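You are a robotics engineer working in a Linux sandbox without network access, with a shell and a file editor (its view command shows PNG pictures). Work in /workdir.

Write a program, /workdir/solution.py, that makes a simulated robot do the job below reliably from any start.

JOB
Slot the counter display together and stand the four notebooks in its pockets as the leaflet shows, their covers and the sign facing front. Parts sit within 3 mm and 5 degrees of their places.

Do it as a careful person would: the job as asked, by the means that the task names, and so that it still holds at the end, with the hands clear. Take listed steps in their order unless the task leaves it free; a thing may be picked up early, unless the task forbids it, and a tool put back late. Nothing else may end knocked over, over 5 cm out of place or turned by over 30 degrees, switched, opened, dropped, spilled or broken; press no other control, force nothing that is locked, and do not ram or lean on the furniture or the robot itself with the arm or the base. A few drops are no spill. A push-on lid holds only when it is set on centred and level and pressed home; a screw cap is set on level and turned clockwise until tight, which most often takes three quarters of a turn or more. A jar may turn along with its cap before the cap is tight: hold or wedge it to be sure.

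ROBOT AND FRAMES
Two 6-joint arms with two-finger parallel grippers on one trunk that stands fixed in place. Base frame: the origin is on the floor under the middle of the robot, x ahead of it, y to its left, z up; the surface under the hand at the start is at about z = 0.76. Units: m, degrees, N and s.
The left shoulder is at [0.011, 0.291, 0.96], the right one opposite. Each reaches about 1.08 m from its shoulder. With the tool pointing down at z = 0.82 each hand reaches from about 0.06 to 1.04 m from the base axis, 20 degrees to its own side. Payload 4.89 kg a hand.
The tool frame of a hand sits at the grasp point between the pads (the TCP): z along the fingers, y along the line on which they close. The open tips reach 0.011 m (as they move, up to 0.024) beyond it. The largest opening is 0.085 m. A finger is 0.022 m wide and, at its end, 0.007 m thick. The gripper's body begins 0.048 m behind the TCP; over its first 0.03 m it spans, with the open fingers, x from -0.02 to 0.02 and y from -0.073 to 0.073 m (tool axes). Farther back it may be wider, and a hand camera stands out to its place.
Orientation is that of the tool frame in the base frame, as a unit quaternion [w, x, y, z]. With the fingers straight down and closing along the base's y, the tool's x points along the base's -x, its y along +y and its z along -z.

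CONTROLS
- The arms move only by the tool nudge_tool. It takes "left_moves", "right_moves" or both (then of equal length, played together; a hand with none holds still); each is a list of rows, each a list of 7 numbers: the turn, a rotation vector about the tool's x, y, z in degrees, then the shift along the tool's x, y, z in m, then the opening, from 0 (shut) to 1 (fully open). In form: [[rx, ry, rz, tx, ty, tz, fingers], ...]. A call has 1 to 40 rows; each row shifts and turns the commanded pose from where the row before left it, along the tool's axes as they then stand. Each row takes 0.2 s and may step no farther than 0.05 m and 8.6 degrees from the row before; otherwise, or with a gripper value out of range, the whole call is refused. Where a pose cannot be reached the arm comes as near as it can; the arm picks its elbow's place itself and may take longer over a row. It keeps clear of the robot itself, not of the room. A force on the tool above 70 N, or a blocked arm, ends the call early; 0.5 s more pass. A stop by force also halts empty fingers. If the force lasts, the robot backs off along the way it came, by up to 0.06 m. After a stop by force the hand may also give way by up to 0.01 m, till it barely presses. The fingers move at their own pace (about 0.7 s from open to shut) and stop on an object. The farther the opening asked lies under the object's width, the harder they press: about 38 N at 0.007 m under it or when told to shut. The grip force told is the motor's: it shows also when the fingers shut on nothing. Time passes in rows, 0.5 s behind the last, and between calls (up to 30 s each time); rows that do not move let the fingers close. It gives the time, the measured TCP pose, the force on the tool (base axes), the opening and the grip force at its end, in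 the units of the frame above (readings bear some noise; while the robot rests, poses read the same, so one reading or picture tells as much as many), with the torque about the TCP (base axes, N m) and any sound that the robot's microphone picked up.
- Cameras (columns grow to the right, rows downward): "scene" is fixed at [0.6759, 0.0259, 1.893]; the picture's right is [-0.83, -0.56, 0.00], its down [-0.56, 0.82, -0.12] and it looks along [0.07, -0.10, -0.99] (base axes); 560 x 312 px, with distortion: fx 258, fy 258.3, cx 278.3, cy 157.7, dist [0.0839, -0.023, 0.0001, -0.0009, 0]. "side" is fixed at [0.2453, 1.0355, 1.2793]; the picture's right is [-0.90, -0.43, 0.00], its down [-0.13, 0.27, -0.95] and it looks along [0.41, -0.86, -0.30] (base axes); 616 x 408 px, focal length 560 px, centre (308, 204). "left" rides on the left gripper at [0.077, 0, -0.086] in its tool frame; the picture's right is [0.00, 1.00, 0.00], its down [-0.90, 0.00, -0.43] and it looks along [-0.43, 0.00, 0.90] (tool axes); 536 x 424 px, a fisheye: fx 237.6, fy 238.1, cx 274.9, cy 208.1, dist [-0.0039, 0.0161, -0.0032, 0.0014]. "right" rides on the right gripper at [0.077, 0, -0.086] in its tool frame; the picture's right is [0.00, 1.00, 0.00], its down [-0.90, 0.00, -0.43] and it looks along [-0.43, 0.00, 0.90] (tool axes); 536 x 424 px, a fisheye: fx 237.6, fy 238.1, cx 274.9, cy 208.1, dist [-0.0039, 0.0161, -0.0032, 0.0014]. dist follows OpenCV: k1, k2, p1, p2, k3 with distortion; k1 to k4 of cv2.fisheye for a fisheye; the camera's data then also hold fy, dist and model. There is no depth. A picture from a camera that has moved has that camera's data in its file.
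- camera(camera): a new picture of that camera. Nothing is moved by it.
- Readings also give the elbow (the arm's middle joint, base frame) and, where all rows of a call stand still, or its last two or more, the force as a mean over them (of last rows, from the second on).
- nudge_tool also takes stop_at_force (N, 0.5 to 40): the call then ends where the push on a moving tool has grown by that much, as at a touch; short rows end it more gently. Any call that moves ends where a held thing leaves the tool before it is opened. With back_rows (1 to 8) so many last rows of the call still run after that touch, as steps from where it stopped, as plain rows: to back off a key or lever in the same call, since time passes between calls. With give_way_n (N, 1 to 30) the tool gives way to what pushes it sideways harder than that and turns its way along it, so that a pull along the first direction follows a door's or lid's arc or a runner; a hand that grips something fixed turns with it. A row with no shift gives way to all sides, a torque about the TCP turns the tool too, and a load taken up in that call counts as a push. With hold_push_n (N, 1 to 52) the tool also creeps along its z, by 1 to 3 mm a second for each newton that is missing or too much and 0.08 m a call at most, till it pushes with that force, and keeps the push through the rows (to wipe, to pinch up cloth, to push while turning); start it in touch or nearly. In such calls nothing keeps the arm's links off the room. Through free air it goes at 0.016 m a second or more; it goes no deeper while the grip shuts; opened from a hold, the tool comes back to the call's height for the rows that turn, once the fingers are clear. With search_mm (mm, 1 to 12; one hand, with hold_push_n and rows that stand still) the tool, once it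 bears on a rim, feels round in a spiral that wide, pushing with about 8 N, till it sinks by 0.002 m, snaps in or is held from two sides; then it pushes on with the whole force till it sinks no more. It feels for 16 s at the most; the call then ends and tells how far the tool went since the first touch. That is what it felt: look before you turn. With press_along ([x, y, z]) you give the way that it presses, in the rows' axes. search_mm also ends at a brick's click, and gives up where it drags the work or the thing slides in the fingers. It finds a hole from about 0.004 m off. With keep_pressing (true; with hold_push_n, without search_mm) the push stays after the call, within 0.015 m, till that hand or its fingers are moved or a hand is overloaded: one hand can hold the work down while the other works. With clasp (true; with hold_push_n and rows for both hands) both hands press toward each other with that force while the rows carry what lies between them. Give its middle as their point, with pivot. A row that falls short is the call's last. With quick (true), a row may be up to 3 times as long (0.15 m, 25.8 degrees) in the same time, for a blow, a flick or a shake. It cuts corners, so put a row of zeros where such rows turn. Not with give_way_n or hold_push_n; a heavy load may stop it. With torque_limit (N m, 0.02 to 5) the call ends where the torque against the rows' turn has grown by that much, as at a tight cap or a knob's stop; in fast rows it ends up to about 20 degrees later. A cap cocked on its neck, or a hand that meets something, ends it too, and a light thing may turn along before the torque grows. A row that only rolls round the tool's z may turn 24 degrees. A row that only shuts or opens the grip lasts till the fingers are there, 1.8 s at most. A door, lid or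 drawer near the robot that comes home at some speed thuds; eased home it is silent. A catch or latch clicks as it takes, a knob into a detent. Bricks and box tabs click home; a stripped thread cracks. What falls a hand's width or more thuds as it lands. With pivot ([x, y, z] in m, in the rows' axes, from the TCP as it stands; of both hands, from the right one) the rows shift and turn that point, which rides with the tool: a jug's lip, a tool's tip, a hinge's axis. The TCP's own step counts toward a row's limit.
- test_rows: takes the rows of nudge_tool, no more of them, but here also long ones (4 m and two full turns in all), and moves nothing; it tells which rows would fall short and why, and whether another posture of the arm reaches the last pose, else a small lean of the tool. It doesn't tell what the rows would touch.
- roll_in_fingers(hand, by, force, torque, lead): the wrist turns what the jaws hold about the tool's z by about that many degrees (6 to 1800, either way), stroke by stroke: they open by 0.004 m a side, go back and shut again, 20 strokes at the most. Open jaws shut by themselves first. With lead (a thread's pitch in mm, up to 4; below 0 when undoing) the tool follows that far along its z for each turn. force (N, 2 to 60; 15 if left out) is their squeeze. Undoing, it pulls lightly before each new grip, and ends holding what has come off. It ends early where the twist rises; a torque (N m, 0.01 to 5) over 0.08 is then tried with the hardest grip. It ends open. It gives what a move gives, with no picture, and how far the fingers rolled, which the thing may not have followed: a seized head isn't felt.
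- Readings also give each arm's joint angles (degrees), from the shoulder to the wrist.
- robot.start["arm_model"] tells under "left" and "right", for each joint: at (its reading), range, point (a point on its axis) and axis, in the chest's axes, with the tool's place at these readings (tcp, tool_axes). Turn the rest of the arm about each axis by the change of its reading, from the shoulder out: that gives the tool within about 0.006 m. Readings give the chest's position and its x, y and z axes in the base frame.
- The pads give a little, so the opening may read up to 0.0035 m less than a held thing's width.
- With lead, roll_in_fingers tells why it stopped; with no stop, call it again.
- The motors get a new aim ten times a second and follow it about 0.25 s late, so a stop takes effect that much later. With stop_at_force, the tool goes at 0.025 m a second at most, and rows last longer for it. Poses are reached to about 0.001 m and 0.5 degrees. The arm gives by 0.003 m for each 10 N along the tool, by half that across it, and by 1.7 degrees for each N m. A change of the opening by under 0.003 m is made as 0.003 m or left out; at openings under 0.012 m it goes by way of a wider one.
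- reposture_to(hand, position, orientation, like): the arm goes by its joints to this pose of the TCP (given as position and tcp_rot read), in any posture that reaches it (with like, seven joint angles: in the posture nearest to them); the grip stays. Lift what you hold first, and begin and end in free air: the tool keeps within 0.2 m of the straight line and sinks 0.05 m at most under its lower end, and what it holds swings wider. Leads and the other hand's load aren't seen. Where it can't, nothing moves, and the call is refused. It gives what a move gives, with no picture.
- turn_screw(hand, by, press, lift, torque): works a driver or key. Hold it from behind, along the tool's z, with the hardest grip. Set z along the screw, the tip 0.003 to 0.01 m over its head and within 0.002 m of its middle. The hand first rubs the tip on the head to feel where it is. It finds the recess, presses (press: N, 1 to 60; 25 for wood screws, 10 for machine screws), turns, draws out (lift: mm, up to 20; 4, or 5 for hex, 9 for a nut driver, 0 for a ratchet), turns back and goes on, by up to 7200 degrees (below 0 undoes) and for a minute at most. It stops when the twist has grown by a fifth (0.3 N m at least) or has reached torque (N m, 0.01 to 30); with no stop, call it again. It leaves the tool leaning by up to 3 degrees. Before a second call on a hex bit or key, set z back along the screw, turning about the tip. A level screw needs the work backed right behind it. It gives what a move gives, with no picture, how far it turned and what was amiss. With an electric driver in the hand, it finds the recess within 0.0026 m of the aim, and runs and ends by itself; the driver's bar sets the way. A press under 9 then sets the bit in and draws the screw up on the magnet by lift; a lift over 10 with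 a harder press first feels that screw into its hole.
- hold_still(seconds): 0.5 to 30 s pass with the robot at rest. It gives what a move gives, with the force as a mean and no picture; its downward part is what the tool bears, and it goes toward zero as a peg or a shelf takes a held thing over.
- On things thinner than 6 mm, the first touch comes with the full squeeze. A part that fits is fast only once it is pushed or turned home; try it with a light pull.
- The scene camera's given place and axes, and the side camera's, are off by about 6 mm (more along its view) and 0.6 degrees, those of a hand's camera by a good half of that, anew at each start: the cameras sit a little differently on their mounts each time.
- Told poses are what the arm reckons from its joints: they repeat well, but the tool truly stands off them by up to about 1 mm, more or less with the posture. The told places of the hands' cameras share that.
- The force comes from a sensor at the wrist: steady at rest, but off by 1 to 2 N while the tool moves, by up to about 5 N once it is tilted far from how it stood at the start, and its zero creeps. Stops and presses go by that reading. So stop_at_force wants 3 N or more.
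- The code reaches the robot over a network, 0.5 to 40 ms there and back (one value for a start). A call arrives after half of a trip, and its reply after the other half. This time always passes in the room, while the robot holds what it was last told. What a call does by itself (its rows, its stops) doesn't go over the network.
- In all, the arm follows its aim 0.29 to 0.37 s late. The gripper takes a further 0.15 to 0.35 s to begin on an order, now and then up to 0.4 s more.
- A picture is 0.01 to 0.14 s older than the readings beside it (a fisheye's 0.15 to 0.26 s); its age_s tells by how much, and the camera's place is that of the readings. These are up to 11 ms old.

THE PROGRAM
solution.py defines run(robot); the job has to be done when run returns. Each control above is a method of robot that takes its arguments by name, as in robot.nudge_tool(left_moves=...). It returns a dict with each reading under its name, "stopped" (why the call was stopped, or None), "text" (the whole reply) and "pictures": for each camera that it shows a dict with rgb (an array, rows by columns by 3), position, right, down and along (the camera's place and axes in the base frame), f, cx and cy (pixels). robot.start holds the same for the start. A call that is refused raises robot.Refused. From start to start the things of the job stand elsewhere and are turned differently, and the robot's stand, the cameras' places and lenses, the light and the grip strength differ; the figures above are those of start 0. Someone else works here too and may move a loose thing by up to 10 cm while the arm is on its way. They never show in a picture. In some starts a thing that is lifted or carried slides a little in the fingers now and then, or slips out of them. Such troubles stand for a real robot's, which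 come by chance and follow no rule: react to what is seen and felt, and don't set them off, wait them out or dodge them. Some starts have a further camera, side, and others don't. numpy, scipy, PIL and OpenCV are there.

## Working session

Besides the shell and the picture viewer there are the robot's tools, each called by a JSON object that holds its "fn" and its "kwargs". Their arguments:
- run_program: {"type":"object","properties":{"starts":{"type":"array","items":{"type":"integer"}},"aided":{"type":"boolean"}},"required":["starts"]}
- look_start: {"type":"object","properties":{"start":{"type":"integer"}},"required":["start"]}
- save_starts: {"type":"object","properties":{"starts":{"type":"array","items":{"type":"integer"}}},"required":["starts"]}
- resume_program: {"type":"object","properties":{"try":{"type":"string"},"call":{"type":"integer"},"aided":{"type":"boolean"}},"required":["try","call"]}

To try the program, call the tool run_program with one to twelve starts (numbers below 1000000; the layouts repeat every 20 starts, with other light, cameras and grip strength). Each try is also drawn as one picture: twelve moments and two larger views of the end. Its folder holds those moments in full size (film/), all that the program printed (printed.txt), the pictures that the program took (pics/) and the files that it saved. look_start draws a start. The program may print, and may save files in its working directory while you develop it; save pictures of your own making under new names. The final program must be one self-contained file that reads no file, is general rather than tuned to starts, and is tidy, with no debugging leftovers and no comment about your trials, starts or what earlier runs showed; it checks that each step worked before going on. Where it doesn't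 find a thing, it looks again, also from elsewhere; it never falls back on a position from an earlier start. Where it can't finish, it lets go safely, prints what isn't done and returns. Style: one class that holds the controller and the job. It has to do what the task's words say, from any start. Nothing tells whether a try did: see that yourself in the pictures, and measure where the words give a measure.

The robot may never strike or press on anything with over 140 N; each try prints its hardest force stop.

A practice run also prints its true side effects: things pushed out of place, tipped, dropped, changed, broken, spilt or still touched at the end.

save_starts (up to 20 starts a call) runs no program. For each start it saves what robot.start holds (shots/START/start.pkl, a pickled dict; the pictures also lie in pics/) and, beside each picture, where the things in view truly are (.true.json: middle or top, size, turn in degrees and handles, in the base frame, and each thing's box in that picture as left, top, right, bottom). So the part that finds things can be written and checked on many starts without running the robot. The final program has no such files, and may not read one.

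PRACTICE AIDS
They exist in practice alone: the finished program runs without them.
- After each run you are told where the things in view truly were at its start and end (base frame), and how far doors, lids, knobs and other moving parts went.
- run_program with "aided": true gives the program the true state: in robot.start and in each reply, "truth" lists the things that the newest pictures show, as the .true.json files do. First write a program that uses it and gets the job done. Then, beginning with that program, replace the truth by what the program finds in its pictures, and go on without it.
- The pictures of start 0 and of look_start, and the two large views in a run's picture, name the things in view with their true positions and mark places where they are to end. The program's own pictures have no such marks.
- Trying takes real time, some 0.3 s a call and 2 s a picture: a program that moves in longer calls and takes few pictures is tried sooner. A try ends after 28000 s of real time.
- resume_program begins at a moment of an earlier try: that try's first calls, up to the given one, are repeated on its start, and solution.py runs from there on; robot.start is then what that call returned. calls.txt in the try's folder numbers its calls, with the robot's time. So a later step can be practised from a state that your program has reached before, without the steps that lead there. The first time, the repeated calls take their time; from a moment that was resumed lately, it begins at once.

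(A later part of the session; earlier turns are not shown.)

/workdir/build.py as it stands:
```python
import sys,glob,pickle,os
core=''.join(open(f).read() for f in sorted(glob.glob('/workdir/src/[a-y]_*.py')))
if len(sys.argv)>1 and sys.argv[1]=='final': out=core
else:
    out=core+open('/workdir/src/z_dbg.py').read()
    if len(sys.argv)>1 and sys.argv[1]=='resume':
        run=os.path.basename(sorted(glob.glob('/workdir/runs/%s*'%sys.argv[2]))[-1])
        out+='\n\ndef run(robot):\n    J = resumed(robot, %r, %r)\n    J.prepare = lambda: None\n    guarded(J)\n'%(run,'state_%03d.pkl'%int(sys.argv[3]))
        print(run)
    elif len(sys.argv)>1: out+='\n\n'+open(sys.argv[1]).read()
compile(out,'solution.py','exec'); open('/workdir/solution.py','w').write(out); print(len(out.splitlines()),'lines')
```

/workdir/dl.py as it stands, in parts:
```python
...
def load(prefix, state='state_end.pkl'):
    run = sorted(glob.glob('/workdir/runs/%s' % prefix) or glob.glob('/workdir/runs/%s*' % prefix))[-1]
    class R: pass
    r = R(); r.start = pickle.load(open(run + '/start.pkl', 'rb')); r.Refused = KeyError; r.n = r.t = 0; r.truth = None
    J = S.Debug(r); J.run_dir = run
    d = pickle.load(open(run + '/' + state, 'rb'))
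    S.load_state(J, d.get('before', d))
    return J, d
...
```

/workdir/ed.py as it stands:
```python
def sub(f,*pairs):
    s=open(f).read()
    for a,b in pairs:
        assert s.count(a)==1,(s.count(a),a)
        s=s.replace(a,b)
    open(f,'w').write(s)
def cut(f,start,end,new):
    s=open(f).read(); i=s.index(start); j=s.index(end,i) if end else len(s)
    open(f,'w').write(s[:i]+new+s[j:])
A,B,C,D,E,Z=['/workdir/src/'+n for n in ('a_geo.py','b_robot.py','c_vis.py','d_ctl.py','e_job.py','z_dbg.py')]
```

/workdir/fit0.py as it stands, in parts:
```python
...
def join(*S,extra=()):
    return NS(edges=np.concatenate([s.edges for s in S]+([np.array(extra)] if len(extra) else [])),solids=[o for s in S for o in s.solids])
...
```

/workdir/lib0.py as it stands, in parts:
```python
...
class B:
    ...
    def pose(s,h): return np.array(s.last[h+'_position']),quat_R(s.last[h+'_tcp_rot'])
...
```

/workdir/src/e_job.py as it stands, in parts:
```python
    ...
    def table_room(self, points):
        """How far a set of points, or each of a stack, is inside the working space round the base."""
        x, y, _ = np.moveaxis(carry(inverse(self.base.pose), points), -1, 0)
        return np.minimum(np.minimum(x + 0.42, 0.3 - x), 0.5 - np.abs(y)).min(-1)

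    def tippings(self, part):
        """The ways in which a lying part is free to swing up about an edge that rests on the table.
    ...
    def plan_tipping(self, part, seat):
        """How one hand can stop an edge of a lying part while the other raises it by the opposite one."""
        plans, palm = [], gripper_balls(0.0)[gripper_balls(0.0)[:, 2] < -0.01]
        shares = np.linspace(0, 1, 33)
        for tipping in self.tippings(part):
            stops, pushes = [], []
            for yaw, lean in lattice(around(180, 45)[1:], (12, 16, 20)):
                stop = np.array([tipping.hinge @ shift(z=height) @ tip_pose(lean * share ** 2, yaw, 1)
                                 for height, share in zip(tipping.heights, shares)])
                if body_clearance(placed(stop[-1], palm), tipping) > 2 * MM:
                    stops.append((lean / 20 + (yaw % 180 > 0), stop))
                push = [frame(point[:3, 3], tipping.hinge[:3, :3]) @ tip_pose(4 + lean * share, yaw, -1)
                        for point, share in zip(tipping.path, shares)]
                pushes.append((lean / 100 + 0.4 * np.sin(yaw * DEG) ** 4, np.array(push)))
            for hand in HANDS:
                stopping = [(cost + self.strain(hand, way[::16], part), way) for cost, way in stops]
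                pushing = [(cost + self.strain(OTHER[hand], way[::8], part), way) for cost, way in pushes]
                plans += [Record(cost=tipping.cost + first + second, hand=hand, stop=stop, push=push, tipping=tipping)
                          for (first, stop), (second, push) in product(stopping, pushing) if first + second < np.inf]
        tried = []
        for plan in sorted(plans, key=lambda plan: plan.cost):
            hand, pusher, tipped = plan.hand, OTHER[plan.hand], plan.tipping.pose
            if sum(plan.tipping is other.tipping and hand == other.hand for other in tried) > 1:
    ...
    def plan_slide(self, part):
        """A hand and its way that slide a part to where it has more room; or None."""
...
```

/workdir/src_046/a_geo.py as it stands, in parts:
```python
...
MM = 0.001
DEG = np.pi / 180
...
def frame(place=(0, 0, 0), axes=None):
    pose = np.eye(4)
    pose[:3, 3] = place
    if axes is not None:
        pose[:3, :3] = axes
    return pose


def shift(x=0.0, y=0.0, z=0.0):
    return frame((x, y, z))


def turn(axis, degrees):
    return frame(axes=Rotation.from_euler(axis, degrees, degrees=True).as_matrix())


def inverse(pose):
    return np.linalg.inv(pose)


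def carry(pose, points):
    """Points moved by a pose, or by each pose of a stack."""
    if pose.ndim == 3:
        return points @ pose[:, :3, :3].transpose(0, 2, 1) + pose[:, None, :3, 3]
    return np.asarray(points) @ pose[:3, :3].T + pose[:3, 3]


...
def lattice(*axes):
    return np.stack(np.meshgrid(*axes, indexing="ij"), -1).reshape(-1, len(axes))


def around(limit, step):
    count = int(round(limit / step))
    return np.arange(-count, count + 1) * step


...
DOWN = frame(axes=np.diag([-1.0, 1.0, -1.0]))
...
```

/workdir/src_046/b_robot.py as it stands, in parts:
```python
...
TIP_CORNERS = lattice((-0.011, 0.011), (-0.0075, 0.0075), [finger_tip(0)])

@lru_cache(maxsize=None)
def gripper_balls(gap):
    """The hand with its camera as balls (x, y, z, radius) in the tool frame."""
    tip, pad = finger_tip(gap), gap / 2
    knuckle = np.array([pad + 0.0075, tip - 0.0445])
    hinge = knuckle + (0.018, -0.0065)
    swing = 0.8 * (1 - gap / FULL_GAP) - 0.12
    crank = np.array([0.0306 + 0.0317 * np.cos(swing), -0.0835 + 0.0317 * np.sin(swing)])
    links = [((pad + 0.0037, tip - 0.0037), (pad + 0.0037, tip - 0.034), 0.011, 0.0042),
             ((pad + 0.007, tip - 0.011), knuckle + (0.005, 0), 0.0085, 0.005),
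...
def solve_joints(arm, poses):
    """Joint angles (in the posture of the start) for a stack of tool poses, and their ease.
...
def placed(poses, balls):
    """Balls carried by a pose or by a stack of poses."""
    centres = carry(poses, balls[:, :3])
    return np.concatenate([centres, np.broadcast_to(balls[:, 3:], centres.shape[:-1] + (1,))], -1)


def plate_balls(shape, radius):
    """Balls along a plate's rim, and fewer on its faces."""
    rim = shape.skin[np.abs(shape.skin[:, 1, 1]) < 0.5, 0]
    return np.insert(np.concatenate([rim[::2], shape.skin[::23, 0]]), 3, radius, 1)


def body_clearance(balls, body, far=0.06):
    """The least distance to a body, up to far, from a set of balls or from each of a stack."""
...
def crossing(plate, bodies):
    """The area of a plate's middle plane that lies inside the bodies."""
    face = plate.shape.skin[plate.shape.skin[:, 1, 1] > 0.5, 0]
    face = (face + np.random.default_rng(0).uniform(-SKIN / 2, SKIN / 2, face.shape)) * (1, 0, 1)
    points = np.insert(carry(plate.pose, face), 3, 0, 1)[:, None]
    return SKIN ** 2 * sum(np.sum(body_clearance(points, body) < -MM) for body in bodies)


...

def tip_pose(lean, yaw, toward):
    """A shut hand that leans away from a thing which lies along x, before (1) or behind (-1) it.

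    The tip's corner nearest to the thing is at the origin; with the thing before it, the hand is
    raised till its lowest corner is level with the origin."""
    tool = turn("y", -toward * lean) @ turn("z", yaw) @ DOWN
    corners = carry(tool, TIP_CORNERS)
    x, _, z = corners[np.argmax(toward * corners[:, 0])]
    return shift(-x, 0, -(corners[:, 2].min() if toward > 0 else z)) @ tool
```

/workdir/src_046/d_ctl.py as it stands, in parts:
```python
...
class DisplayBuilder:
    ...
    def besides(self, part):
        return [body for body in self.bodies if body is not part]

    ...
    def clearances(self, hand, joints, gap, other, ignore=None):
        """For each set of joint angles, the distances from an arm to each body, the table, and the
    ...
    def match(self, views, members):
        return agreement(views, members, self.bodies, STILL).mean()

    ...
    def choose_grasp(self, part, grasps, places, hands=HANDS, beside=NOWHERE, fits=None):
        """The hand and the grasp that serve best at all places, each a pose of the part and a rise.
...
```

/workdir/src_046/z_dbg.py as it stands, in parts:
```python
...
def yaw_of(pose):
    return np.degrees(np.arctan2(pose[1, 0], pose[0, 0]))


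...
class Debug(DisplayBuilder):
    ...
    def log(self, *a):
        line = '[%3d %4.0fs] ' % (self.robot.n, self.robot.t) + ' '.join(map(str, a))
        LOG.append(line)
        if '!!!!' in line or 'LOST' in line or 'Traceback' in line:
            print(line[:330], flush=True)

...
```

```bash
cd /workdir && cat dl.py | head -50; cat > t_mend.py <<'EOF'
from dl import *
import time
for run in sys.argv[1:]:
    f = sorted(glob.glob('runs/%s/state_[0-9]*.pkl' % run))
    L = open('runs/%s/log.txt' % run).read().split('\n')
    n = [int(l[1:4]) for l in L if '=== SETTLE' in l]
    if not n: continue
    J = load(run, 'state_%03d.pkl' % n[0])
    for p in J.notebooks:
        for rise in (0.004, p.home.hover):
            t = time.time()
            plan = J.choose_grasp(p, p.faces, [(p.pose, rise)])
            g = getattr(plan, 'grasp', np.eye(4))
            print(run, p.name, 'rise %.0f' % (rise / MM), plan.hand, 'x %d z %d lean %d flip %d cost %.2f' % (g[0, 3] / MM, (g[2, 3] - p.shape.high[2]) / MM, round(np.degrees(np.arctan2(g[0, 2], -g[2, 2]))), g[1, 1] < 0, plan.cost), '%.1fs' % (time.time() - t))
EOF
```

```text
import sys, pickle, glob, numpy as np, cv2, importlib.util
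spec = importlib.util.spec_from_file_location('sol', '/workdir/solution.py'); S = importlib.util.module_from_spec(spec); spec.loader.exec_module(S)
def load(prefix, state='state_end.pkl'):
    run = sorted(glob.glob('/workdir/runs/%s' % prefix) or glob.glob('/workdir/runs/%s*' % prefix))[-1]
    class R: pass
    r = R(); r.start = pickle.load(open(run + '/start.pkl', 'rb')); r.Refused = KeyError; r.n = r.t = 0; r.truth = None
    J = S.Debug(r); J.run_dir = run
    d = pickle.load(open(run + '/' + state, 'rb'))
    S.load_state(J, d.get('before', d))
    return J, d
def view(J, index):
    d = pickle.load(open('%s/view_%03d.pkl' % (J.run_dir, index), 'rb'))
    lens = dict(d['lens'], rgb=cv2.imdecode(d['lens']['rgb'], 1))
    v = S.make_view(lens, J.mounts[d['hand']], d['balls']); v.truth = d['truth']; v.index = index
    return v
```

```bash
cd /workdir && cat > t_mend.py <<'EOF'
from dl import *
import time
MM = 0.001
for run in sys.argv[1:]:
    L = open('runs/%s/log.txt' % run).read().split('\n')
    n = [int(l[1:4]) for l in L if '=== SETTLE' in l]
    if not n: continue
    J, d = load(run, 'state_%03d.pkl' % n[0])
    print(run, J.base.pose[:3, 3])
    for p in J.notebooks:
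        for rise in (0.004, p.home.hover):
            t = time.time()
            plan = J.choose_grasp(p, p.faces, [(p.pose, rise)])
            g = getattr(plan, 'grasp', np.eye(4))
            print('  ', p.name, 'rise %.0f' % (rise / MM), plan.hand, 'x %d z %d lean %d flip %d cost %.2f' % (g[0, 3] / MM, (g[2, 3] - p.shape.high[2]) / MM, round(np.degrees(np.arctan2(g[0, 2], -g[2, 2]))), g[1, 1] < 0, plan.cost), '%.1fs' % (time.time() - t))
EOF
python3 t_mend.py 046_start114 046_start110 046_start113; grep -n "FINGER_ROOM =" src/*.py
```

```text
046_start114 [0.75 0.02 0.76]
   green notebook rise 4 None x 0 z -146 lean 180 flip 0 cost inf 0.8s
   green notebook rise 125 None x 0 z -146 lean 180 flip 0 cost inf 0.7s
   red notebook rise 4 None x 0 z -146 lean 180 flip 0 cost inf 0.8s
   red notebook rise 125 None x 0 z -146 lean 180 flip 0 cost inf 0.7s
   purple notebook rise 4 None x 0 z -146 lean 180 flip 0 cost inf 0.7s
   purple notebook rise 120 None x 0 z -146 lean 180 flip 0 cost inf 0.6s
   orange notebook rise 4 None x 0 z -146 lean 180 flip 0 cost inf 0.7s
   orange notebook rise 120 None x 0 z -146 lean 180 flip 0 cost inf 0.6s
046_start110 [0.8  0.02 0.76]
   green notebook rise 4 None x 0 z -146 lean 180 flip 0 cost inf 0.7s
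   green notebook rise 125 None x 0 z -146 lean 180 flip 0 cost inf 0.6s
   red notebook rise 4 None x 0 z -146 lean 180 flip 0 cost inf 0.7s
   red notebook rise 125 None x 0 z -146 lean 180 flip 0 cost inf 0.6s
   purple notebook rise 4 None x 0 z -146 lean 180 flip 0 cost inf 0.6s
   purple notebook rise 120 None x 0 z -146 lean 180 flip 0 cost inf 0.5s
   orange notebook rise 4 None x 0 z -146 lean 180 flip 0 cost inf 0.6s
   orange notebook rise 120 None x 0 z -146 lean 180 flip 0 cost inf 0.5s
046_start113 [0.7  0.12 0.76]
   green notebook rise 4 None x 0 z -146 lean 180 flip 0 cost inf 0.9s
   green notebook rise 125 None x 0 z -146 lean 180 flip 0 cost inf 0.8s
   red notebook rise 4 None x 0 z -146 lean 180 flip 0 cost inf 1.0s
   red notebook rise 125 None x 0 z -146 lean 180 flip 0 cost inf 0.9s
   purple notebook rise 4 None x 0 z -146 lean 180 flip 0 cost inf 0.8s
   purple notebook rise 120 None x 0 z -146 lean 180 flip 0 cost inf 0.7s
   orange notebook rise 4 None x 0 z -146 lean 180 flip 0 cost inf 0.9s
   orange notebook rise 120 None x 0 z -146 lean 180 flip 0 cost inf 0.8s
src/a_geo.py:23:FINGER_ROOM = 13 * MM
```

```bash
cd /workdir && sed -n 1,140p src/c_vis.py; ls shots | head -50 | tr '\n' ' '
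```

```text
# ---------------------------------------------------------------- pictures

def project(lens, points):
    """Pixels of points given in the axes of a fisheye camera."""
    radius = np.hypot(points[..., 0], points[..., 1]) + 1e-12
    angle = np.arctan2(radius, points[..., 2])
    square, k = angle * angle, lens["dist"]
    scale = angle * (1 + square * (k[0] + square * (k[1] + square * (k[2] + square * k[3])))) / radius
    return np.stack([lens["f"] * points[..., 0] * scale + lens["cx"],
                     lens["fy"] * points[..., 1] * scale + lens["cy"]], -1)


def in_picture(lens, pixels):
    rows, columns = lens["rgb"].shape[:2]
    x, y = pixels[..., 0], pixels[..., 1]
    return ((x > 4) & (x < columns - 5) & (y > 4) & (y < rows - 5)
            & (np.hypot(x - lens["cx"], y - lens["cy"]) < 1.07 * lens["f"]))


def hidden(eye, points, bodies, balls):
    """Which points the bodies or the balls hide from the eye."""
    covered = np.zeros(len(points), bool)
    for body in bodies:
        local = inverse(body.pose)
        start = carry(local, eye)
        rays = carry(local, points) - start
        rays[np.abs(rays) < 1e-9] = 1e-9
        for block in body.shape.solids:
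            near, far = (block.low + CELL - start) / rays, (block.high - CELL - start) / rays
            enter = np.maximum(np.minimum(near, far).max(1), 0)
            leave = np.minimum(np.maximum(near, far).min(1), 1)
            hit = np.nonzero(enter < leave)[0]
            if block.field is not None and len(hit):
                along = enter[hit, None] + (leave - enter)[hit, None] * np.linspace(0, 1, 24)
                depth = outline_distance(block, start[0] + along * rays[hit, :1],
                                         start[2] + along * rays[hit, 2:])
                hit = hit[(depth < -1.5 * CELL).any(1)]
            covered[hit] = True
    centres, radii = balls[:, :3] - eye, balls[:, 3]
    square = np.sum(centres ** 2, 1) - radii ** 2
    centres, square = centres[square > 0], square[square > 0]
    free = np.nonzero(~covered)[0]
    lengths = np.linalg.norm(points[free] - eye, axis=1)
    along = unit(points[free] - eye) @ centres.T
    covered[free] = ((along > np.sqrt(square)) & (along < lengths[:, None])).any(1)
    return covered


# Hue (degrees) and saturation ranges after white balance.
TINTS = {"wood": (33, 15, 0.26, 0.68), "orange": (30, 14, 0.68, 1.1), "blue": (229, 20, 0.24, 1.1),
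         "green": (126, 30, 0.24, 1.1), "purple": (317, 18, 0.32, 1.1), "red": (355, 14, 0.45, 1.1),
         "white": (0, 200, -0.1, 0.23)}
BINS = 8
GAMMA = 1.3


def warmth(balanced, pale):
    """How clearly each pixel is warmer than the pale pixels far around it, from 0 to 1."""
    red, green, blue = cv2.split(cv2.GaussianBlur(balanced, (0, 0), 1.3))
    level = np.clip(128 + 1000 * (red - blue) / (green + 0.01), 0, 255)
    neutral = 255 * (np.indices(pale[::8, ::8].shape).sum(0) % 2)
    usual = cv2.medianBlur(np.where(pale[::8, ::8], level[::8, ::8], neutral).astype(np.uint8), 27)
    return np.clip((level - cv2.resize(np.clip(usual, 90, 145), level.shape[::-1]) - 13) / 20, 0, 1)


def tint_maps(rgb):
    """How well each pixel matches each of the kit's colours."""
    smooth = cv2.GaussianBlur(rgb.astype(np.float32), (0, 0), 0.6)
    _, saturation, value = cv2.split(cv2.cvtColor(smooth, cv2.COLOR_RGB2HSV))
    pale = (saturation < 0.25) & (value < 248)
    pale &= value >= 0.7 * np.percentile(value[pale], 95)
    white = np.median(smooth[pale], 0)
    hue, saturation, value = cv2.split(cv2.cvtColor(smooth / white, cv2.COLOR_RGB2HSV))
    maps = {}
    for name, (centre, width, least, most) in TINTS.items():
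        off = np.abs((hue - centre + 180) % 360 - 180)
        floor = 0.35 if least < 0 else 0.12
        terms = ((width - off) / 6, (saturation - least) / 0.08, (most - saturation) / 0.08,
                 (value - floor) / 0.1)
        maps[name] = np.prod([np.clip(0.5 + term, 0, 1) for term in terms], 0)
    maps["cream"] = maps["white"] * warmth(smooth / white, maps["white"] > 0.8)
    maps["any"] = np.full_like(value, 0.5)
    return maps


def ridge_maps(rgb):
    """Edge strength from 0 to 1 for each direction: sharp, and widened for coarse searches."""
    smooth = cv2.GaussianBlur(rgb.astype(np.float32), (0, 0), 0.7)
    gx, gy = (cv2.Sobel(smooth, cv2.CV_32F, *order) / 8 for order in ((1, 0), (0, 1)))
    total = np.sqrt(np.sum(gx * gx + gy * gy, 2)) + 1e-6
    sharp = []
    for angle in np.arange(BINS) * np.pi / BINS:
        across = np.linalg.norm(gx * np.float32(np.cos(angle)) + gy * np.float32(np.sin(angle)), axis=2)
        sharp.append(total ** 2 / (total ** 2 + 60) * (across / total) ** 6)
    wide = [cv2.GaussianBlur(cv2.dilate(layer, np.ones((3, 3))), (0, 0), 1.5) for layer in sharp]
    return np.stack(sharp), np.stack(wide)


def camera_pose(picture):
    u, _, v = np.linalg.svd(np.array([picture[key] for key in ("right", "down", "along")]).T)
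    return frame(picture["position"], u @ v)


def make_view(picture, mount, balls):
    tints = tint_maps(picture["rgb"])
    return Record(lens=picture, told=camera_pose(picture), mount=mount, slack=np.eye(4), balls=balls,
                  image=picture["rgb"].astype(np.float32), names=list(tints),
                  tints=np.stack(list(tints.values())), ridges=ridge_maps(picture["rgb"]))


def eye_of(view):
    return view.told @ view.mount.pose @ view.slack


def family(body, bodies):
    return [body] + [other for other in bodies if other.on is body]


def relocate(body, pose, bodies):
    """Put a body, with all that stands on it, at a pose."""
    change = pose @ inverse(body.pose)
    for member in family(body, bodies):
        member.pose = change @ member.pose


def seen_edges(view, body, bodies, limit=None):
    """Visible edge samples of a body: points, pixels, normals in the picture, and weights."""
    edges = body.shape.edges
    edges = edges[::1 + len(edges) // limit] if limit else edges
    eye = eye_of(view)
    points = carry(body.pose, edges[:, 0])
    way, first, second = (edges[:, i] @ body.pose[:3, :3].T for i in (1, 2, 3))
    toward = unit(eye[:3, 3] - points)
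    facing = np.stack([np.sum(first * toward, 1), np.sum(second * toward, 1)])
    outline = facing.min(0) < 0
    pixels = project(view.lens, carry(inverse(eye), points))
    along = project(view.lens, carry(inverse(eye), points + MM * way)) - pixels
    length = np.linalg.norm(along, axis=1)
0 1 10 11 12 13 14 15 16 17 18 19 2 3 4 5 6 7 8 9 
```

View /workdir/runs/046_start117/film.png

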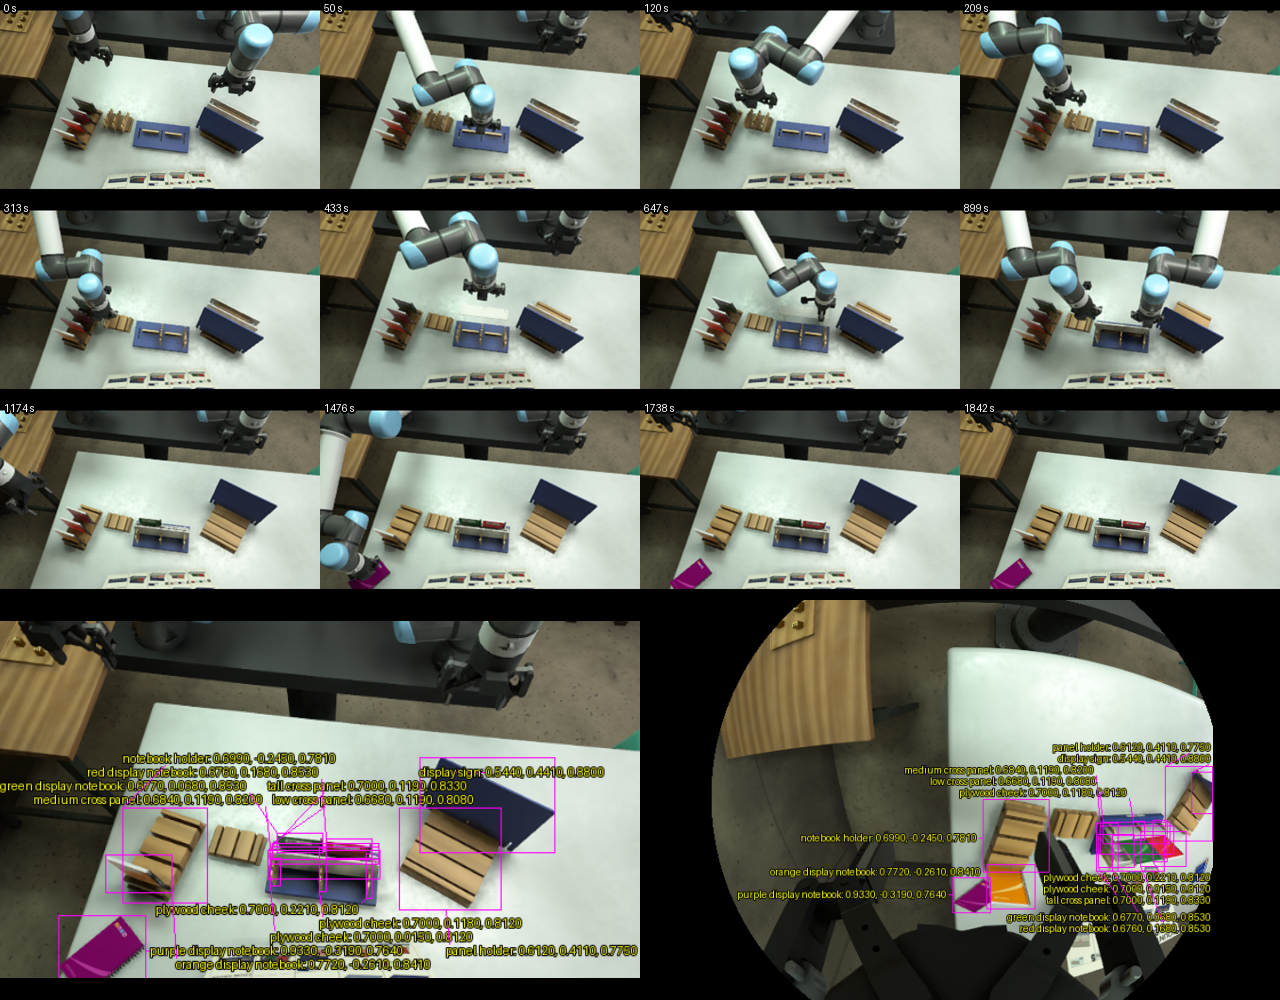

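```bash
cd /workdir && cat > t_tipmap.py <<'EOF'
from dl import *
import time
np.set_printoptions(precision=3, suppress=True)
MM = 0.001
J, d = load('046_start117', 'state_401.pkl')
p = [b for b in J.parts if b.name == 'purple notebook'][0]
p0 = p.pose.copy(); mid = (p0 @ p.middle)[:3, 3]
print('leaflet', J.leaflet.pose[:3, 3], S.yaw_of(J.leaflet.pose), 'base', J.base.pose[:3, 3])
for yaw in map(float, sys.argv[1:]):
    print('yaw', yaw)
    for x in (0.92, 0.88, 0.84, 0.80):
        row = []
        for y in (-0.06, -0.10, -0.14, -0.18, -0.22, -0.26):
            p.pose = S.shift(x, y, mid[2]) @ S.turn('z', yaw) @ S.shift(*-mid) @ p0
            balls = S.placed(p.pose, S.plate_balls(p.shape, 0))
            room = min(S.body_clearance(balls, b) for b in J.besides(p))
            if room < 0.002:
                row.append('   ####   '); continue
            t = time.time()
            n = len(list(J.tippings(p)))
            plan = J.plan_tipping(p, p.home)
            row.append('%2.0f %d %s %2.0fs' % (room / MM, n, 'Y' if plan else '-', time.time() - t))
        print(x, ' | '.join(row), flush=True)
EOF
(python3 t_tipmap.py 0 > v/tm0.txt &  python3 t_tipmap.py 25 115 > v/tm1.txt; wait; cat v/tm0.txt v/tm1.txt)
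```

```text
leaflet [0.854 0.12  0.759] 10.786399717918577 base [0.7   0.119 0.76 ]
yaw 0.0
0.92    ####    |    ####    |    ####    | 28 2 -  0s | 32 2 -  0s | 40 2 -  0s
0.88    ####    |    ####    |  9 4 -  0s | 17 4 -  0s |    ####    |    ####   
0.84    ####    |    ####    | 24 4 -  1s |    ####    |    ####    |    ####   
0.8    ####    |  9 4 Y  2s | 21 4 -  2s |    ####    |    ####    |    ####   
leaflet [0.854 0.12  0.759] 10.786399717918577 base [0.7   0.119 0.76 ]
yaw 25.0
0.92    ####    |    ####    |  7 4 -  0s | 42 4 -  0s | 41 4 -  0s | 40 4 -  0s
0.88    ####    |    ####    |  7 4 -  0s |  2 4 -  0s |    ####    |    ####   
0.84    ####    |    ####    |  6 4 -  1s |    ####    |    ####    |    ####   
0.8  7 4 Y  1s | 15 4 -  1s | 13 4 -  1s |    ####    |    ####    |    ####   
yaw 115.0
0.92    ####    |    ####    |    ####    | 21 4 -  0s | 60 4 -  0s | 60 4 -  0s
0.88    ####    |    ####    |    ####    | 20 4 -  0s | 27 4 -  0s | 26 4 -  0s
0.84    ####    |    ####    |    ####    |    ####    |    ####    |    ####   
0.8    ####    | 22 4 -  2s |    ####    |    ####    |    ####    |    ####   
```

```bash
cd /workdir && cat > t_tipwhy.py <<'EOF'
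from dl import *
np.set_printoptions(precision=2, suppress=True, linewidth=200)
MM = 0.001
J, d = load('046_start117', 'state_401.pkl')
p = [b for b in J.parts if b.name == 'purple notebook'][0]
p0 = p.pose.copy(); mid = (p0 @ p.middle)[:3, 3]
names = [b.name for b in J.besides(p)]
for x, y in ((0.8, -0.155), (0.84, -0.14), (0.92, -0.2)):
    p.pose = S.shift(x, y, mid[2]) @ S.shift(*-mid) @ p0
    for t in J.tippings(p):
        print((x, y), 'hinge', t.hinge[:3, 3], 'along', t.hinge[:2, 0])
        for role in ('stop', 'push'):
            for hand in S.HANDS:
                best = (-9, None)
                for yaw, lean in S.lattice(S.around(180, 45)[1:], (12, 16, 20)):
                    shares = np.linspace(0, 1, 33)
                    if role == 'stop':
                        way = np.array([t.hinge @ S.shift(z=h) @ S.tip_pose(lean * s ** 2, yaw, 1) for h, s in zip(t.heights, shares)])[::16]
                    else:
                        way = np.array([S.frame(pt[:3, 3], t.hinge[:3, :3]) @ S.tip_pose(4 + lean * s, yaw, -1) for pt, s in zip(t.path, shares)])[::8]
                    j, e = S.solve_joints(J.arms[hand], way)
                    if e.min() <= 15:
                        r = (-1 + e.min() / 100, 'ease %.0f' % e.min())
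                    else:
                        c = J.clearances(hand, j, 0.0, S.NOWHERE, p)[:, :-2].min(0)
                        r = (c.min(), '%.0f mm %s yaw %d' % (c.min() / MM, names[c.argmin()], yaw))
                    if r[0] > best[0]: best = r
                print('     ', role, hand, best[1])
EOF
python3 t_tipwhy.py
```

```text
(0.8, -0.155) hinge [ 0.82 -0.11  0.76] along [-0.41 -0.91]
      stop left ease -1
      stop right 22 mm leaflet yaw 135
      push left ease -1
      push right -36 mm orange notebook yaw 45
(0.8, -0.155) hinge [ 0.87 -0.18  0.76] along [-0.91  0.41]
      stop left ease -1
      stop right 43 mm orange notebook yaw 0
      push left 18 mm cheek rack yaw 180
      push right 18 mm cheek rack yaw 0
(0.8, -0.155) hinge [ 0.78 -0.2   0.76] along [0.41 0.91]
      stop left ease -1
      stop right -36 mm orange notebook yaw -135
      push left ease -1
      push right 26 mm leaflet yaw -90
(0.8, -0.155) hinge [ 0.73 -0.13  0.76] along [ 0.91 -0.41]
      stop left 13 mm cheek rack yaw 0
      stop right 13 mm cheek rack yaw 180
      push left ease -1
      push right 44 mm orange notebook yaw 90
(0.84, -0.14) hinge [ 0.86 -0.1   0.76] along [-0.41 -0.91]
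      stop left ease -1
      stop right 13 mm leaflet yaw 135
      push left ease -1
      push right -9 mm orange notebook yaw -90
(0.84, -0.14) hinge [ 0.91 -0.17  0.76] along [-0.91  0.41]
      stop left ease -1
      stop right ease -1
      push left 45 mm green notebook yaw 180
      push right 51 mm leaflet yaw 0
(0.84, -0.14) hinge [ 0.82 -0.18  0.76] along [0.41 0.91]
      stop left ease -1
      stop right -22 mm orange notebook yaw -90
      push left ease -1
      push right 14 mm leaflet yaw -90
(0.84, -0.14) hinge [ 0.77 -0.11  0.76] along [ 0.91 -0.41]
      stop left 23 mm green notebook yaw -135
      stop right 46 mm cheek rack yaw 180
      push left ease -1
      push right ease 13
(0.92, -0.2) hinge [ 0.9  -0.24  0.76] along [0.41 0.91]
      stop left ease -1
      stop right 47 mm orange notebook yaw 45
      push left ease -1
      push right ease -1
(0.92, -0.2) hinge [ 0.85 -0.17  0.76] along [ 0.91 -0.41]
      stop left ease -1
      stop right 17 mm orange notebook yaw -45
      push left ease -1
      push right ease -1
```

```bash
cd /workdir && cat > t_mc.py <<'EOF'
# offline: can a part that lies flat near its carrying path be taken up (with ideal slides)?
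from dl import *
import time, re, os
np.set_printoptions(precision=2, suppress=True, linewidth=200)
MM = 0.001
RUNS = ['046_start110','046_start111','046_start112','046_start113','046_start114','046_start117','046_start118','046_start124','043_start102','043_start103','043_start105','043_start106','043_start107','043_start108']
def make(seed):
    rng = np.random.default_rng(seed)
    run = RUNS[seed % len(RUNS)]
    L = open('runs/%s/log.txt' % run).read().split('\n')
    moves = {}
    for l in L:
        m = re.match(r'\[ *(\d+).*=== MOVE (.*) to base', l)
        if m: moves.setdefault(m.group(2), int(m.group(1)))
    name = list(moves)[rng.integers(len(moves))]
    J, d = load(run, 'state_%03d.pkl' % moves[name])
    p = [b for b in J.parts if b.name == name][0]
    a, b = p.pose[:2, 3], (J.base.pose @ p.home.pose)[:2, 3]
    p.on = None
    for _ in range(3000):
        c = a + rng.uniform(0, 1) * (b - a) + rng.normal(0, 0.07, 2)
        p.pose = S.shift(*c, J.table + p.thickness / 2) @ S.turn('z', rng.uniform(-180, 180)) @ S.turn('x', 90) @ S.inverse(p.middle)
        balls = S.placed(p.pose, S.plate_balls(p.shape, 0))
        if min(S.body_clearance(balls, o) for o in J.besides(p)) > 0.001 and J.table_room((p.pose @ p.middle)[None, :3, 3]) > 0.01 and S.crossing(p, J.besides(p)) == 0:
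            break
    p.play = S.FLAT_PLAY
    return run, J, p
def attempt(J, p):
    story = []
    for leg in range(6):
        mid = (p.pose @ p.middle)[:2, 3]
        if J.choose_grasp(p, p.edges, [(p.pose, S.LIFT)]).hand: return True, story + ['edges']
        plan = J.plan_tipping(p, p.home)
        if plan: return True, story + ['tip %.1f' % plan.cost]
        plan = J.plan_slide(p, p.home) if J.plan_slide.__code__.co_argcount > 2 else J.plan_slide(p)
        if not plan: return False, story + ['stuck %s' % mid]
        story.append('slide %s' % (plan.step[:2] * 100).round())
        p.pose = S.frame(plan.step) @ p.pose
    return False, story
if __name__ == '__main__':
    seeds = range(*map(int, sys.argv[1].split(':'))) if ':' in sys.argv[1] else map(int, sys.argv[1:])
    for seed in seeds:
        run, J, p = make(seed)
        t = time.time(); mid = (p.pose @ p.middle)[:2, 3]
        ok, story = attempt(J, p)
        print(seed, 'OK  ' if ok else 'FAIL', run, p.name, mid, ' '.join(story), '%.0fs' % (time.time() - t), flush=True)
EOF
(timeout 560 python3 t_mc.py 0:160:2 > v/mc0.txt &  timeout 560 python3 t_mc.py 1:160:2 > v/mc1.txt; wait; cat v/mc0.txt v/mc1.txt | sort -n > v/mc_base.txt; wc -l v/mc_base.txt; grep FAIL v/mc_base.txt; grep -c slide v/mc_base.txt)
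```

```text
160 v/mc_base.txt
0 FAIL 046_start110 orange notebook [ 0.87 -0.24] slide [-1.  5.] stuck [ 0.87 -0.19] 2s
1 FAIL 046_start111 tall panel [0.83 0.24] slide [10.  8.] slide [-2.  4.] stuck [0.92 0.35] 2s
2 FAIL 046_start112 orange notebook [ 0.8  -0.37] slide [5. 0.] stuck [ 0.85 -0.37] 1s
10 FAIL 043_start105 purple notebook [ 0.82 -0.24] slide [ 5. -2.] slide [-25. -19.] slide [-12.   3.] stuck [ 0.5  -0.42] 7s
18 FAIL 046_start114 orange notebook [ 0.8  -0.27] slide [15. -9.] stuck [ 0.94 -0.35] 1s
20 FAIL 046_start118 orange notebook [ 0.88 -0.16] slide [  6. -24.] stuck [ 0.95 -0.4 ] 1s
24 FAIL 043_start105 medium panel [0.92 0.04] slide [4. 5.] stuck [0.96 0.08] 2s
25 FAIL 043_start106 tall panel [0.9  0.35] slide [10.  5.] stuck [0.99 0.4 ] 2s
32 FAIL 046_start114 orange notebook [ 0.87 -0.27] slide [ 8. -8.] stuck [ 0.95 -0.35] 1s
33 FAIL 046_start117 red notebook [ 0.79 -0.13] slide [15. -9.] stuck [ 0.94 -0.21] 2s
53 FAIL 043_start106 purple notebook [ 0.79 -0.23] slide [ 1. -2.] stuck [ 0.8  -0.24] 3s
67 FAIL 043_start106 purple notebook [ 0.78 -0.25] slide [0. 3.] stuck [ 0.78 -0.22] 4s
68 FAIL 043_start107 tall panel [0.78 0.46] slide [11.  0.] stuck [0.89 0.46] 1s
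69 FAIL 043_start108 left cheek [0.97 0.11] slide [ 2. -2.] stuck [0.99 0.09] 9s
70 FAIL 046_start110 red notebook [ 0.88 -0.18] slide [-1. -1.] stuck [ 0.87 -0.19] 1s
73 FAIL 046_start113 orange notebook [ 0.73 -0.13] slide [3. 1.] stuck [ 0.76 -0.12] 7s
75 FAIL 046_start117 tall panel [0.81 0.46] slide [8. 6.] stuck [0.89 0.52] 1s
80 FAIL 043_start105 orange notebook [ 0.81 -0.28] slide [-1.  0.] stuck [ 0.81 -0.27] 1s
85 FAIL 046_start111 red notebook [ 0.91 -0.31] slide [2. 1.] stuck [ 0.93 -0.3 ] 1s
90 FAIL 046_start118 red notebook [ 0.92 -0.34] slide [ 6. -5.] stuck [ 0.98 -0.39] 1s
91 FAIL 046_start124 purple notebook [ 0.88 -0.16] slide [4. 2.] stuck [ 0.92 -0.14] 1s
97 FAIL 043_start108 middle cheek [ 0.96 -0.  ] slide [  8. -29.] slide [1. 2.] stuck [ 1.05 -0.28] 3s
115 FAIL 046_start113 green notebook [ 0.77 -0.15] slide [0. 3.] stuck [ 0.77 -0.12] 4s
122 FAIL 043_start105 orange notebook [ 0.83 -0.28] slide [-29. -17.] slide [-5.  2.] stuck [ 0.5  -0.42] 6s
127 FAIL 046_start111 tall panel [0.85 0.29] slide [1. 4.] stuck [0.86 0.33] 1s
129 FAIL 046_start113 green notebook [ 0.77 -0.08] slide [-2. -3.] stuck [ 0.75 -0.12] 6s
130 FAIL 046_start114 red notebook [ 0.76 -0.25] slide [ 19. -11.] stuck [ 0.95 -0.36] 1s
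146 FAIL 046_start118 orange notebook [ 0.9  -0.38] slide [ 7. -4.] stuck [ 0.97 -0.42] 1s
150 FAIL 043_start105 tall panel [0.94 0.1 ] slide [-2.  1.] stuck [0.92 0.11] 2s
151 FAIL 043_start106 purple notebook [ 0.77 -0.23] slide [1. 1.] stuck [ 0.77 -0.22] 8s
59
```

```bash
cd /workdir && python3 - <<'EOF'
from ed import *
cut(B, 'def tip_pose(lean, yaw, toward):', None, '') if False else None
s = open(B).read()
i = s.index('def tip_pose(')
s = s[:i] + '''def tip_pose(lean, tilt, yaw, toward):
    """A shut hand that leans away from a thing which lies along x, before (1) or behind (-1) it.

    The tip's corner nearest to the thing is at the origin; with the thing before it, the hand is
    raised till its lowest corner is level with the origin. A tilt to the side adds to the reach."""
    tool = turn("y", -toward * lean) @ turn("x", tilt) @ turn("z", yaw) @ DOWN
    corners = carry(tool, TIP_CORNERS)
    x, _, z = corners[np.argmax(corners @ (toward, 0, -0.01))]
    return shift(-x, -corners[:, 1].mean(), -(corners[:, 2].min() if toward > 0 else z)) @ tool
'''
open(B, 'w').write(s)
sub(E, ('''            for yaw, lean in lattice(around(180, 45)[1:], (12, 16, 20)):
                stop = np.array([tipping.hinge @ shift(z=height) @ tip_pose(lean * share ** 2, yaw, 1)
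                                 for height, share in zip(tipping.heights, shares)])
                if body_clearance(placed(stop[-1], palm), tipping) > 2 * MM:
                    stops.append((lean / 20 + (yaw % 180 > 0), stop))
                push = [frame(point[:3, 3], tipping.hinge[:3, :3]) @ tip_pose(4 + lean * share, yaw, -1)
                        for point, share in zip(tipping.path, shares)]
                pushes.append((lean / 100 + 0.4 * np.sin(yaw * DEG) ** 4, np.array(push)))
''', '''            for lean, tilt, yaw in lattice((12, 16, 20), around(TILT_MAX, TILT_MAX / 2), around(180, 45)[1:]):
                stop = tipping.hinge @ rises @ tip_way(0, lean, 2, tilt, yaw, 1)
                if body_clearance(placed(stop[-1], palm), tipping) > 2 * MM:
                    stops.append((lean / 20 + abs(tilt) / 12 + (yaw % 180 > 0), stop))
                push = points @ tip_way(4, lean, 1, tilt, yaw, -1)
                pushes.append((lean / 100 + abs(tilt) / 12 + 0.4 * np.sin(yaw * DEG) ** 4, push))
'''), ('''            stops, pushes = [], []
''', '''            stops, pushes = [], []
            rises = np.array([shift(z=height) for height in tipping.heights])
            points = np.array([frame(point[:3, 3], tipping.hinge[:3, :3]) for point in tipping.path])
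'''), ('''        shares = np.linspace(0, 1, 33)
        for tipping in self.tippings(part):
''', '''        for tipping in self.tippings(part):
'''))
s = open(B).read()
s += '''

@lru_cache(maxsize=None)
def tip_way(first, lean, power, tilt, yaw, toward):
    return np.array([tip_pose(first + lean * share ** power, tilt, yaw, toward) for share in np.linspace(0, 1, 33)])


TILT_MAX = 40
'''
open(B, 'w').write(s)
EOF
python3 build.py; F=$(grep FAIL v/mc_base.txt | cut -d' ' -f1); A=$(echo $F | tr ' ' '\n' | awk 'NR%2'); B=$(echo $F | tr ' ' '\n' | awk 'NR%2==0'); (timeout 560 python3 t_mc.py $A > v/mc0.txt &  timeout 560 python3 t_mc.py $B > v/mc1.txt; wait; cat v/mc0.txt v/mc1.txt | sort -n)
```

```text
2623 lines
0 FAIL 046_start110 orange notebook [ 0.87 -0.24] slide [-1.  5.] stuck [ 0.87 -0.19] 6s
1 FAIL 046_start111 tall panel [0.83 0.24] slide [10.  8.] slide [-2.  4.] stuck [0.92 0.35] 5s
2 FAIL 046_start112 orange notebook [ 0.8  -0.37] slide [5. 0.] stuck [ 0.85 -0.37] 2s
10 OK   043_start105 purple notebook [ 0.82 -0.24] slide [ 5. -2.] slide [-25. -19.] tip 4.2 7s
18 FAIL 046_start114 orange notebook [ 0.8  -0.27] slide [15. -9.] stuck [ 0.94 -0.35] 3s
20 FAIL 046_start118 orange notebook [ 0.88 -0.16] slide [  6. -24.] stuck [ 0.95 -0.4 ] 2s
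24 FAIL 043_start105 medium panel [0.92 0.04] slide [4. 5.] stuck [0.96 0.08] 4s
25 FAIL 043_start106 tall panel [0.9  0.35] slide [10.  5.] stuck [0.99 0.4 ] 2s
32 FAIL 046_start114 orange notebook [ 0.87 -0.27] slide [ 8. -8.] stuck [ 0.95 -0.35] 3s
33 OK   046_start117 red notebook [ 0.79 -0.13] tip 2.9 2s
53 OK   043_start106 purple notebook [ 0.79 -0.23] slide [ 1. -2.] tip 8.0 10s
67 OK   043_start106 purple notebook [ 0.78 -0.25] tip 3.2 2s
68 FAIL 043_start107 tall panel [0.78 0.46] slide [11.  0.] stuck [0.89 0.46] 3s
69 FAIL 043_start108 left cheek [0.97 0.11] slide [ 2. -2.] stuck [0.99 0.09] 10s
70 FAIL 046_start110 red notebook [ 0.88 -0.18] slide [-1. -1.] stuck [ 0.87 -0.19] 3s
73 OK   046_start113 orange notebook [ 0.73 -0.13] tip 4.4 16s
75 FAIL 046_start117 tall panel [0.81 0.46] slide [8. 6.] stuck [0.89 0.52] 2s
80 OK   043_start105 orange notebook [ 0.81 -0.28] slide [-1.  0.] tip 5.3 7s
85 FAIL 046_start111 red notebook [ 0.91 -0.31] slide [2. 1.] stuck [ 0.93 -0.3 ] 3s
90 FAIL 046_start118 red notebook [ 0.92 -0.34] slide [ 6. -5.] stuck [ 0.98 -0.39] 2s
91 OK   046_start124 purple notebook [ 0.88 -0.16] tip 5.4 3s
97 OK   043_start108 middle cheek [ 0.96 -0.  ] tip 5.3 2s
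115 OK   046_start113 green notebook [ 0.77 -0.15] tip 3.0 4s
122 OK   043_start105 orange notebook [ 0.83 -0.28] slide [-29. -17.] tip 3.8 5s
127 FAIL 046_start111 tall panel [0.85 0.29] slide [1. 4.] stuck [0.86 0.33] 3s
129 OK   046_start113 green notebook [ 0.77 -0.08] tip 2.7 4s
130 FAIL 046_start114 red notebook [ 0.76 -0.25] slide [ 19. -11.] stuck [ 0.95 -0.36] 5s
146 FAIL 046_start118 orange notebook [ 0.9  -0.38] slide [ 7. -4.] stuck [ 0.97 -0.42] 2s
150 FAIL 043_start105 tall panel [0.94 0.1 ] slide [-2.  1.] stuck [0.92 0.11] 4s
151 OK   043_start106 purple notebook [ 0.77 -0.23] tip 3.5 4s
```

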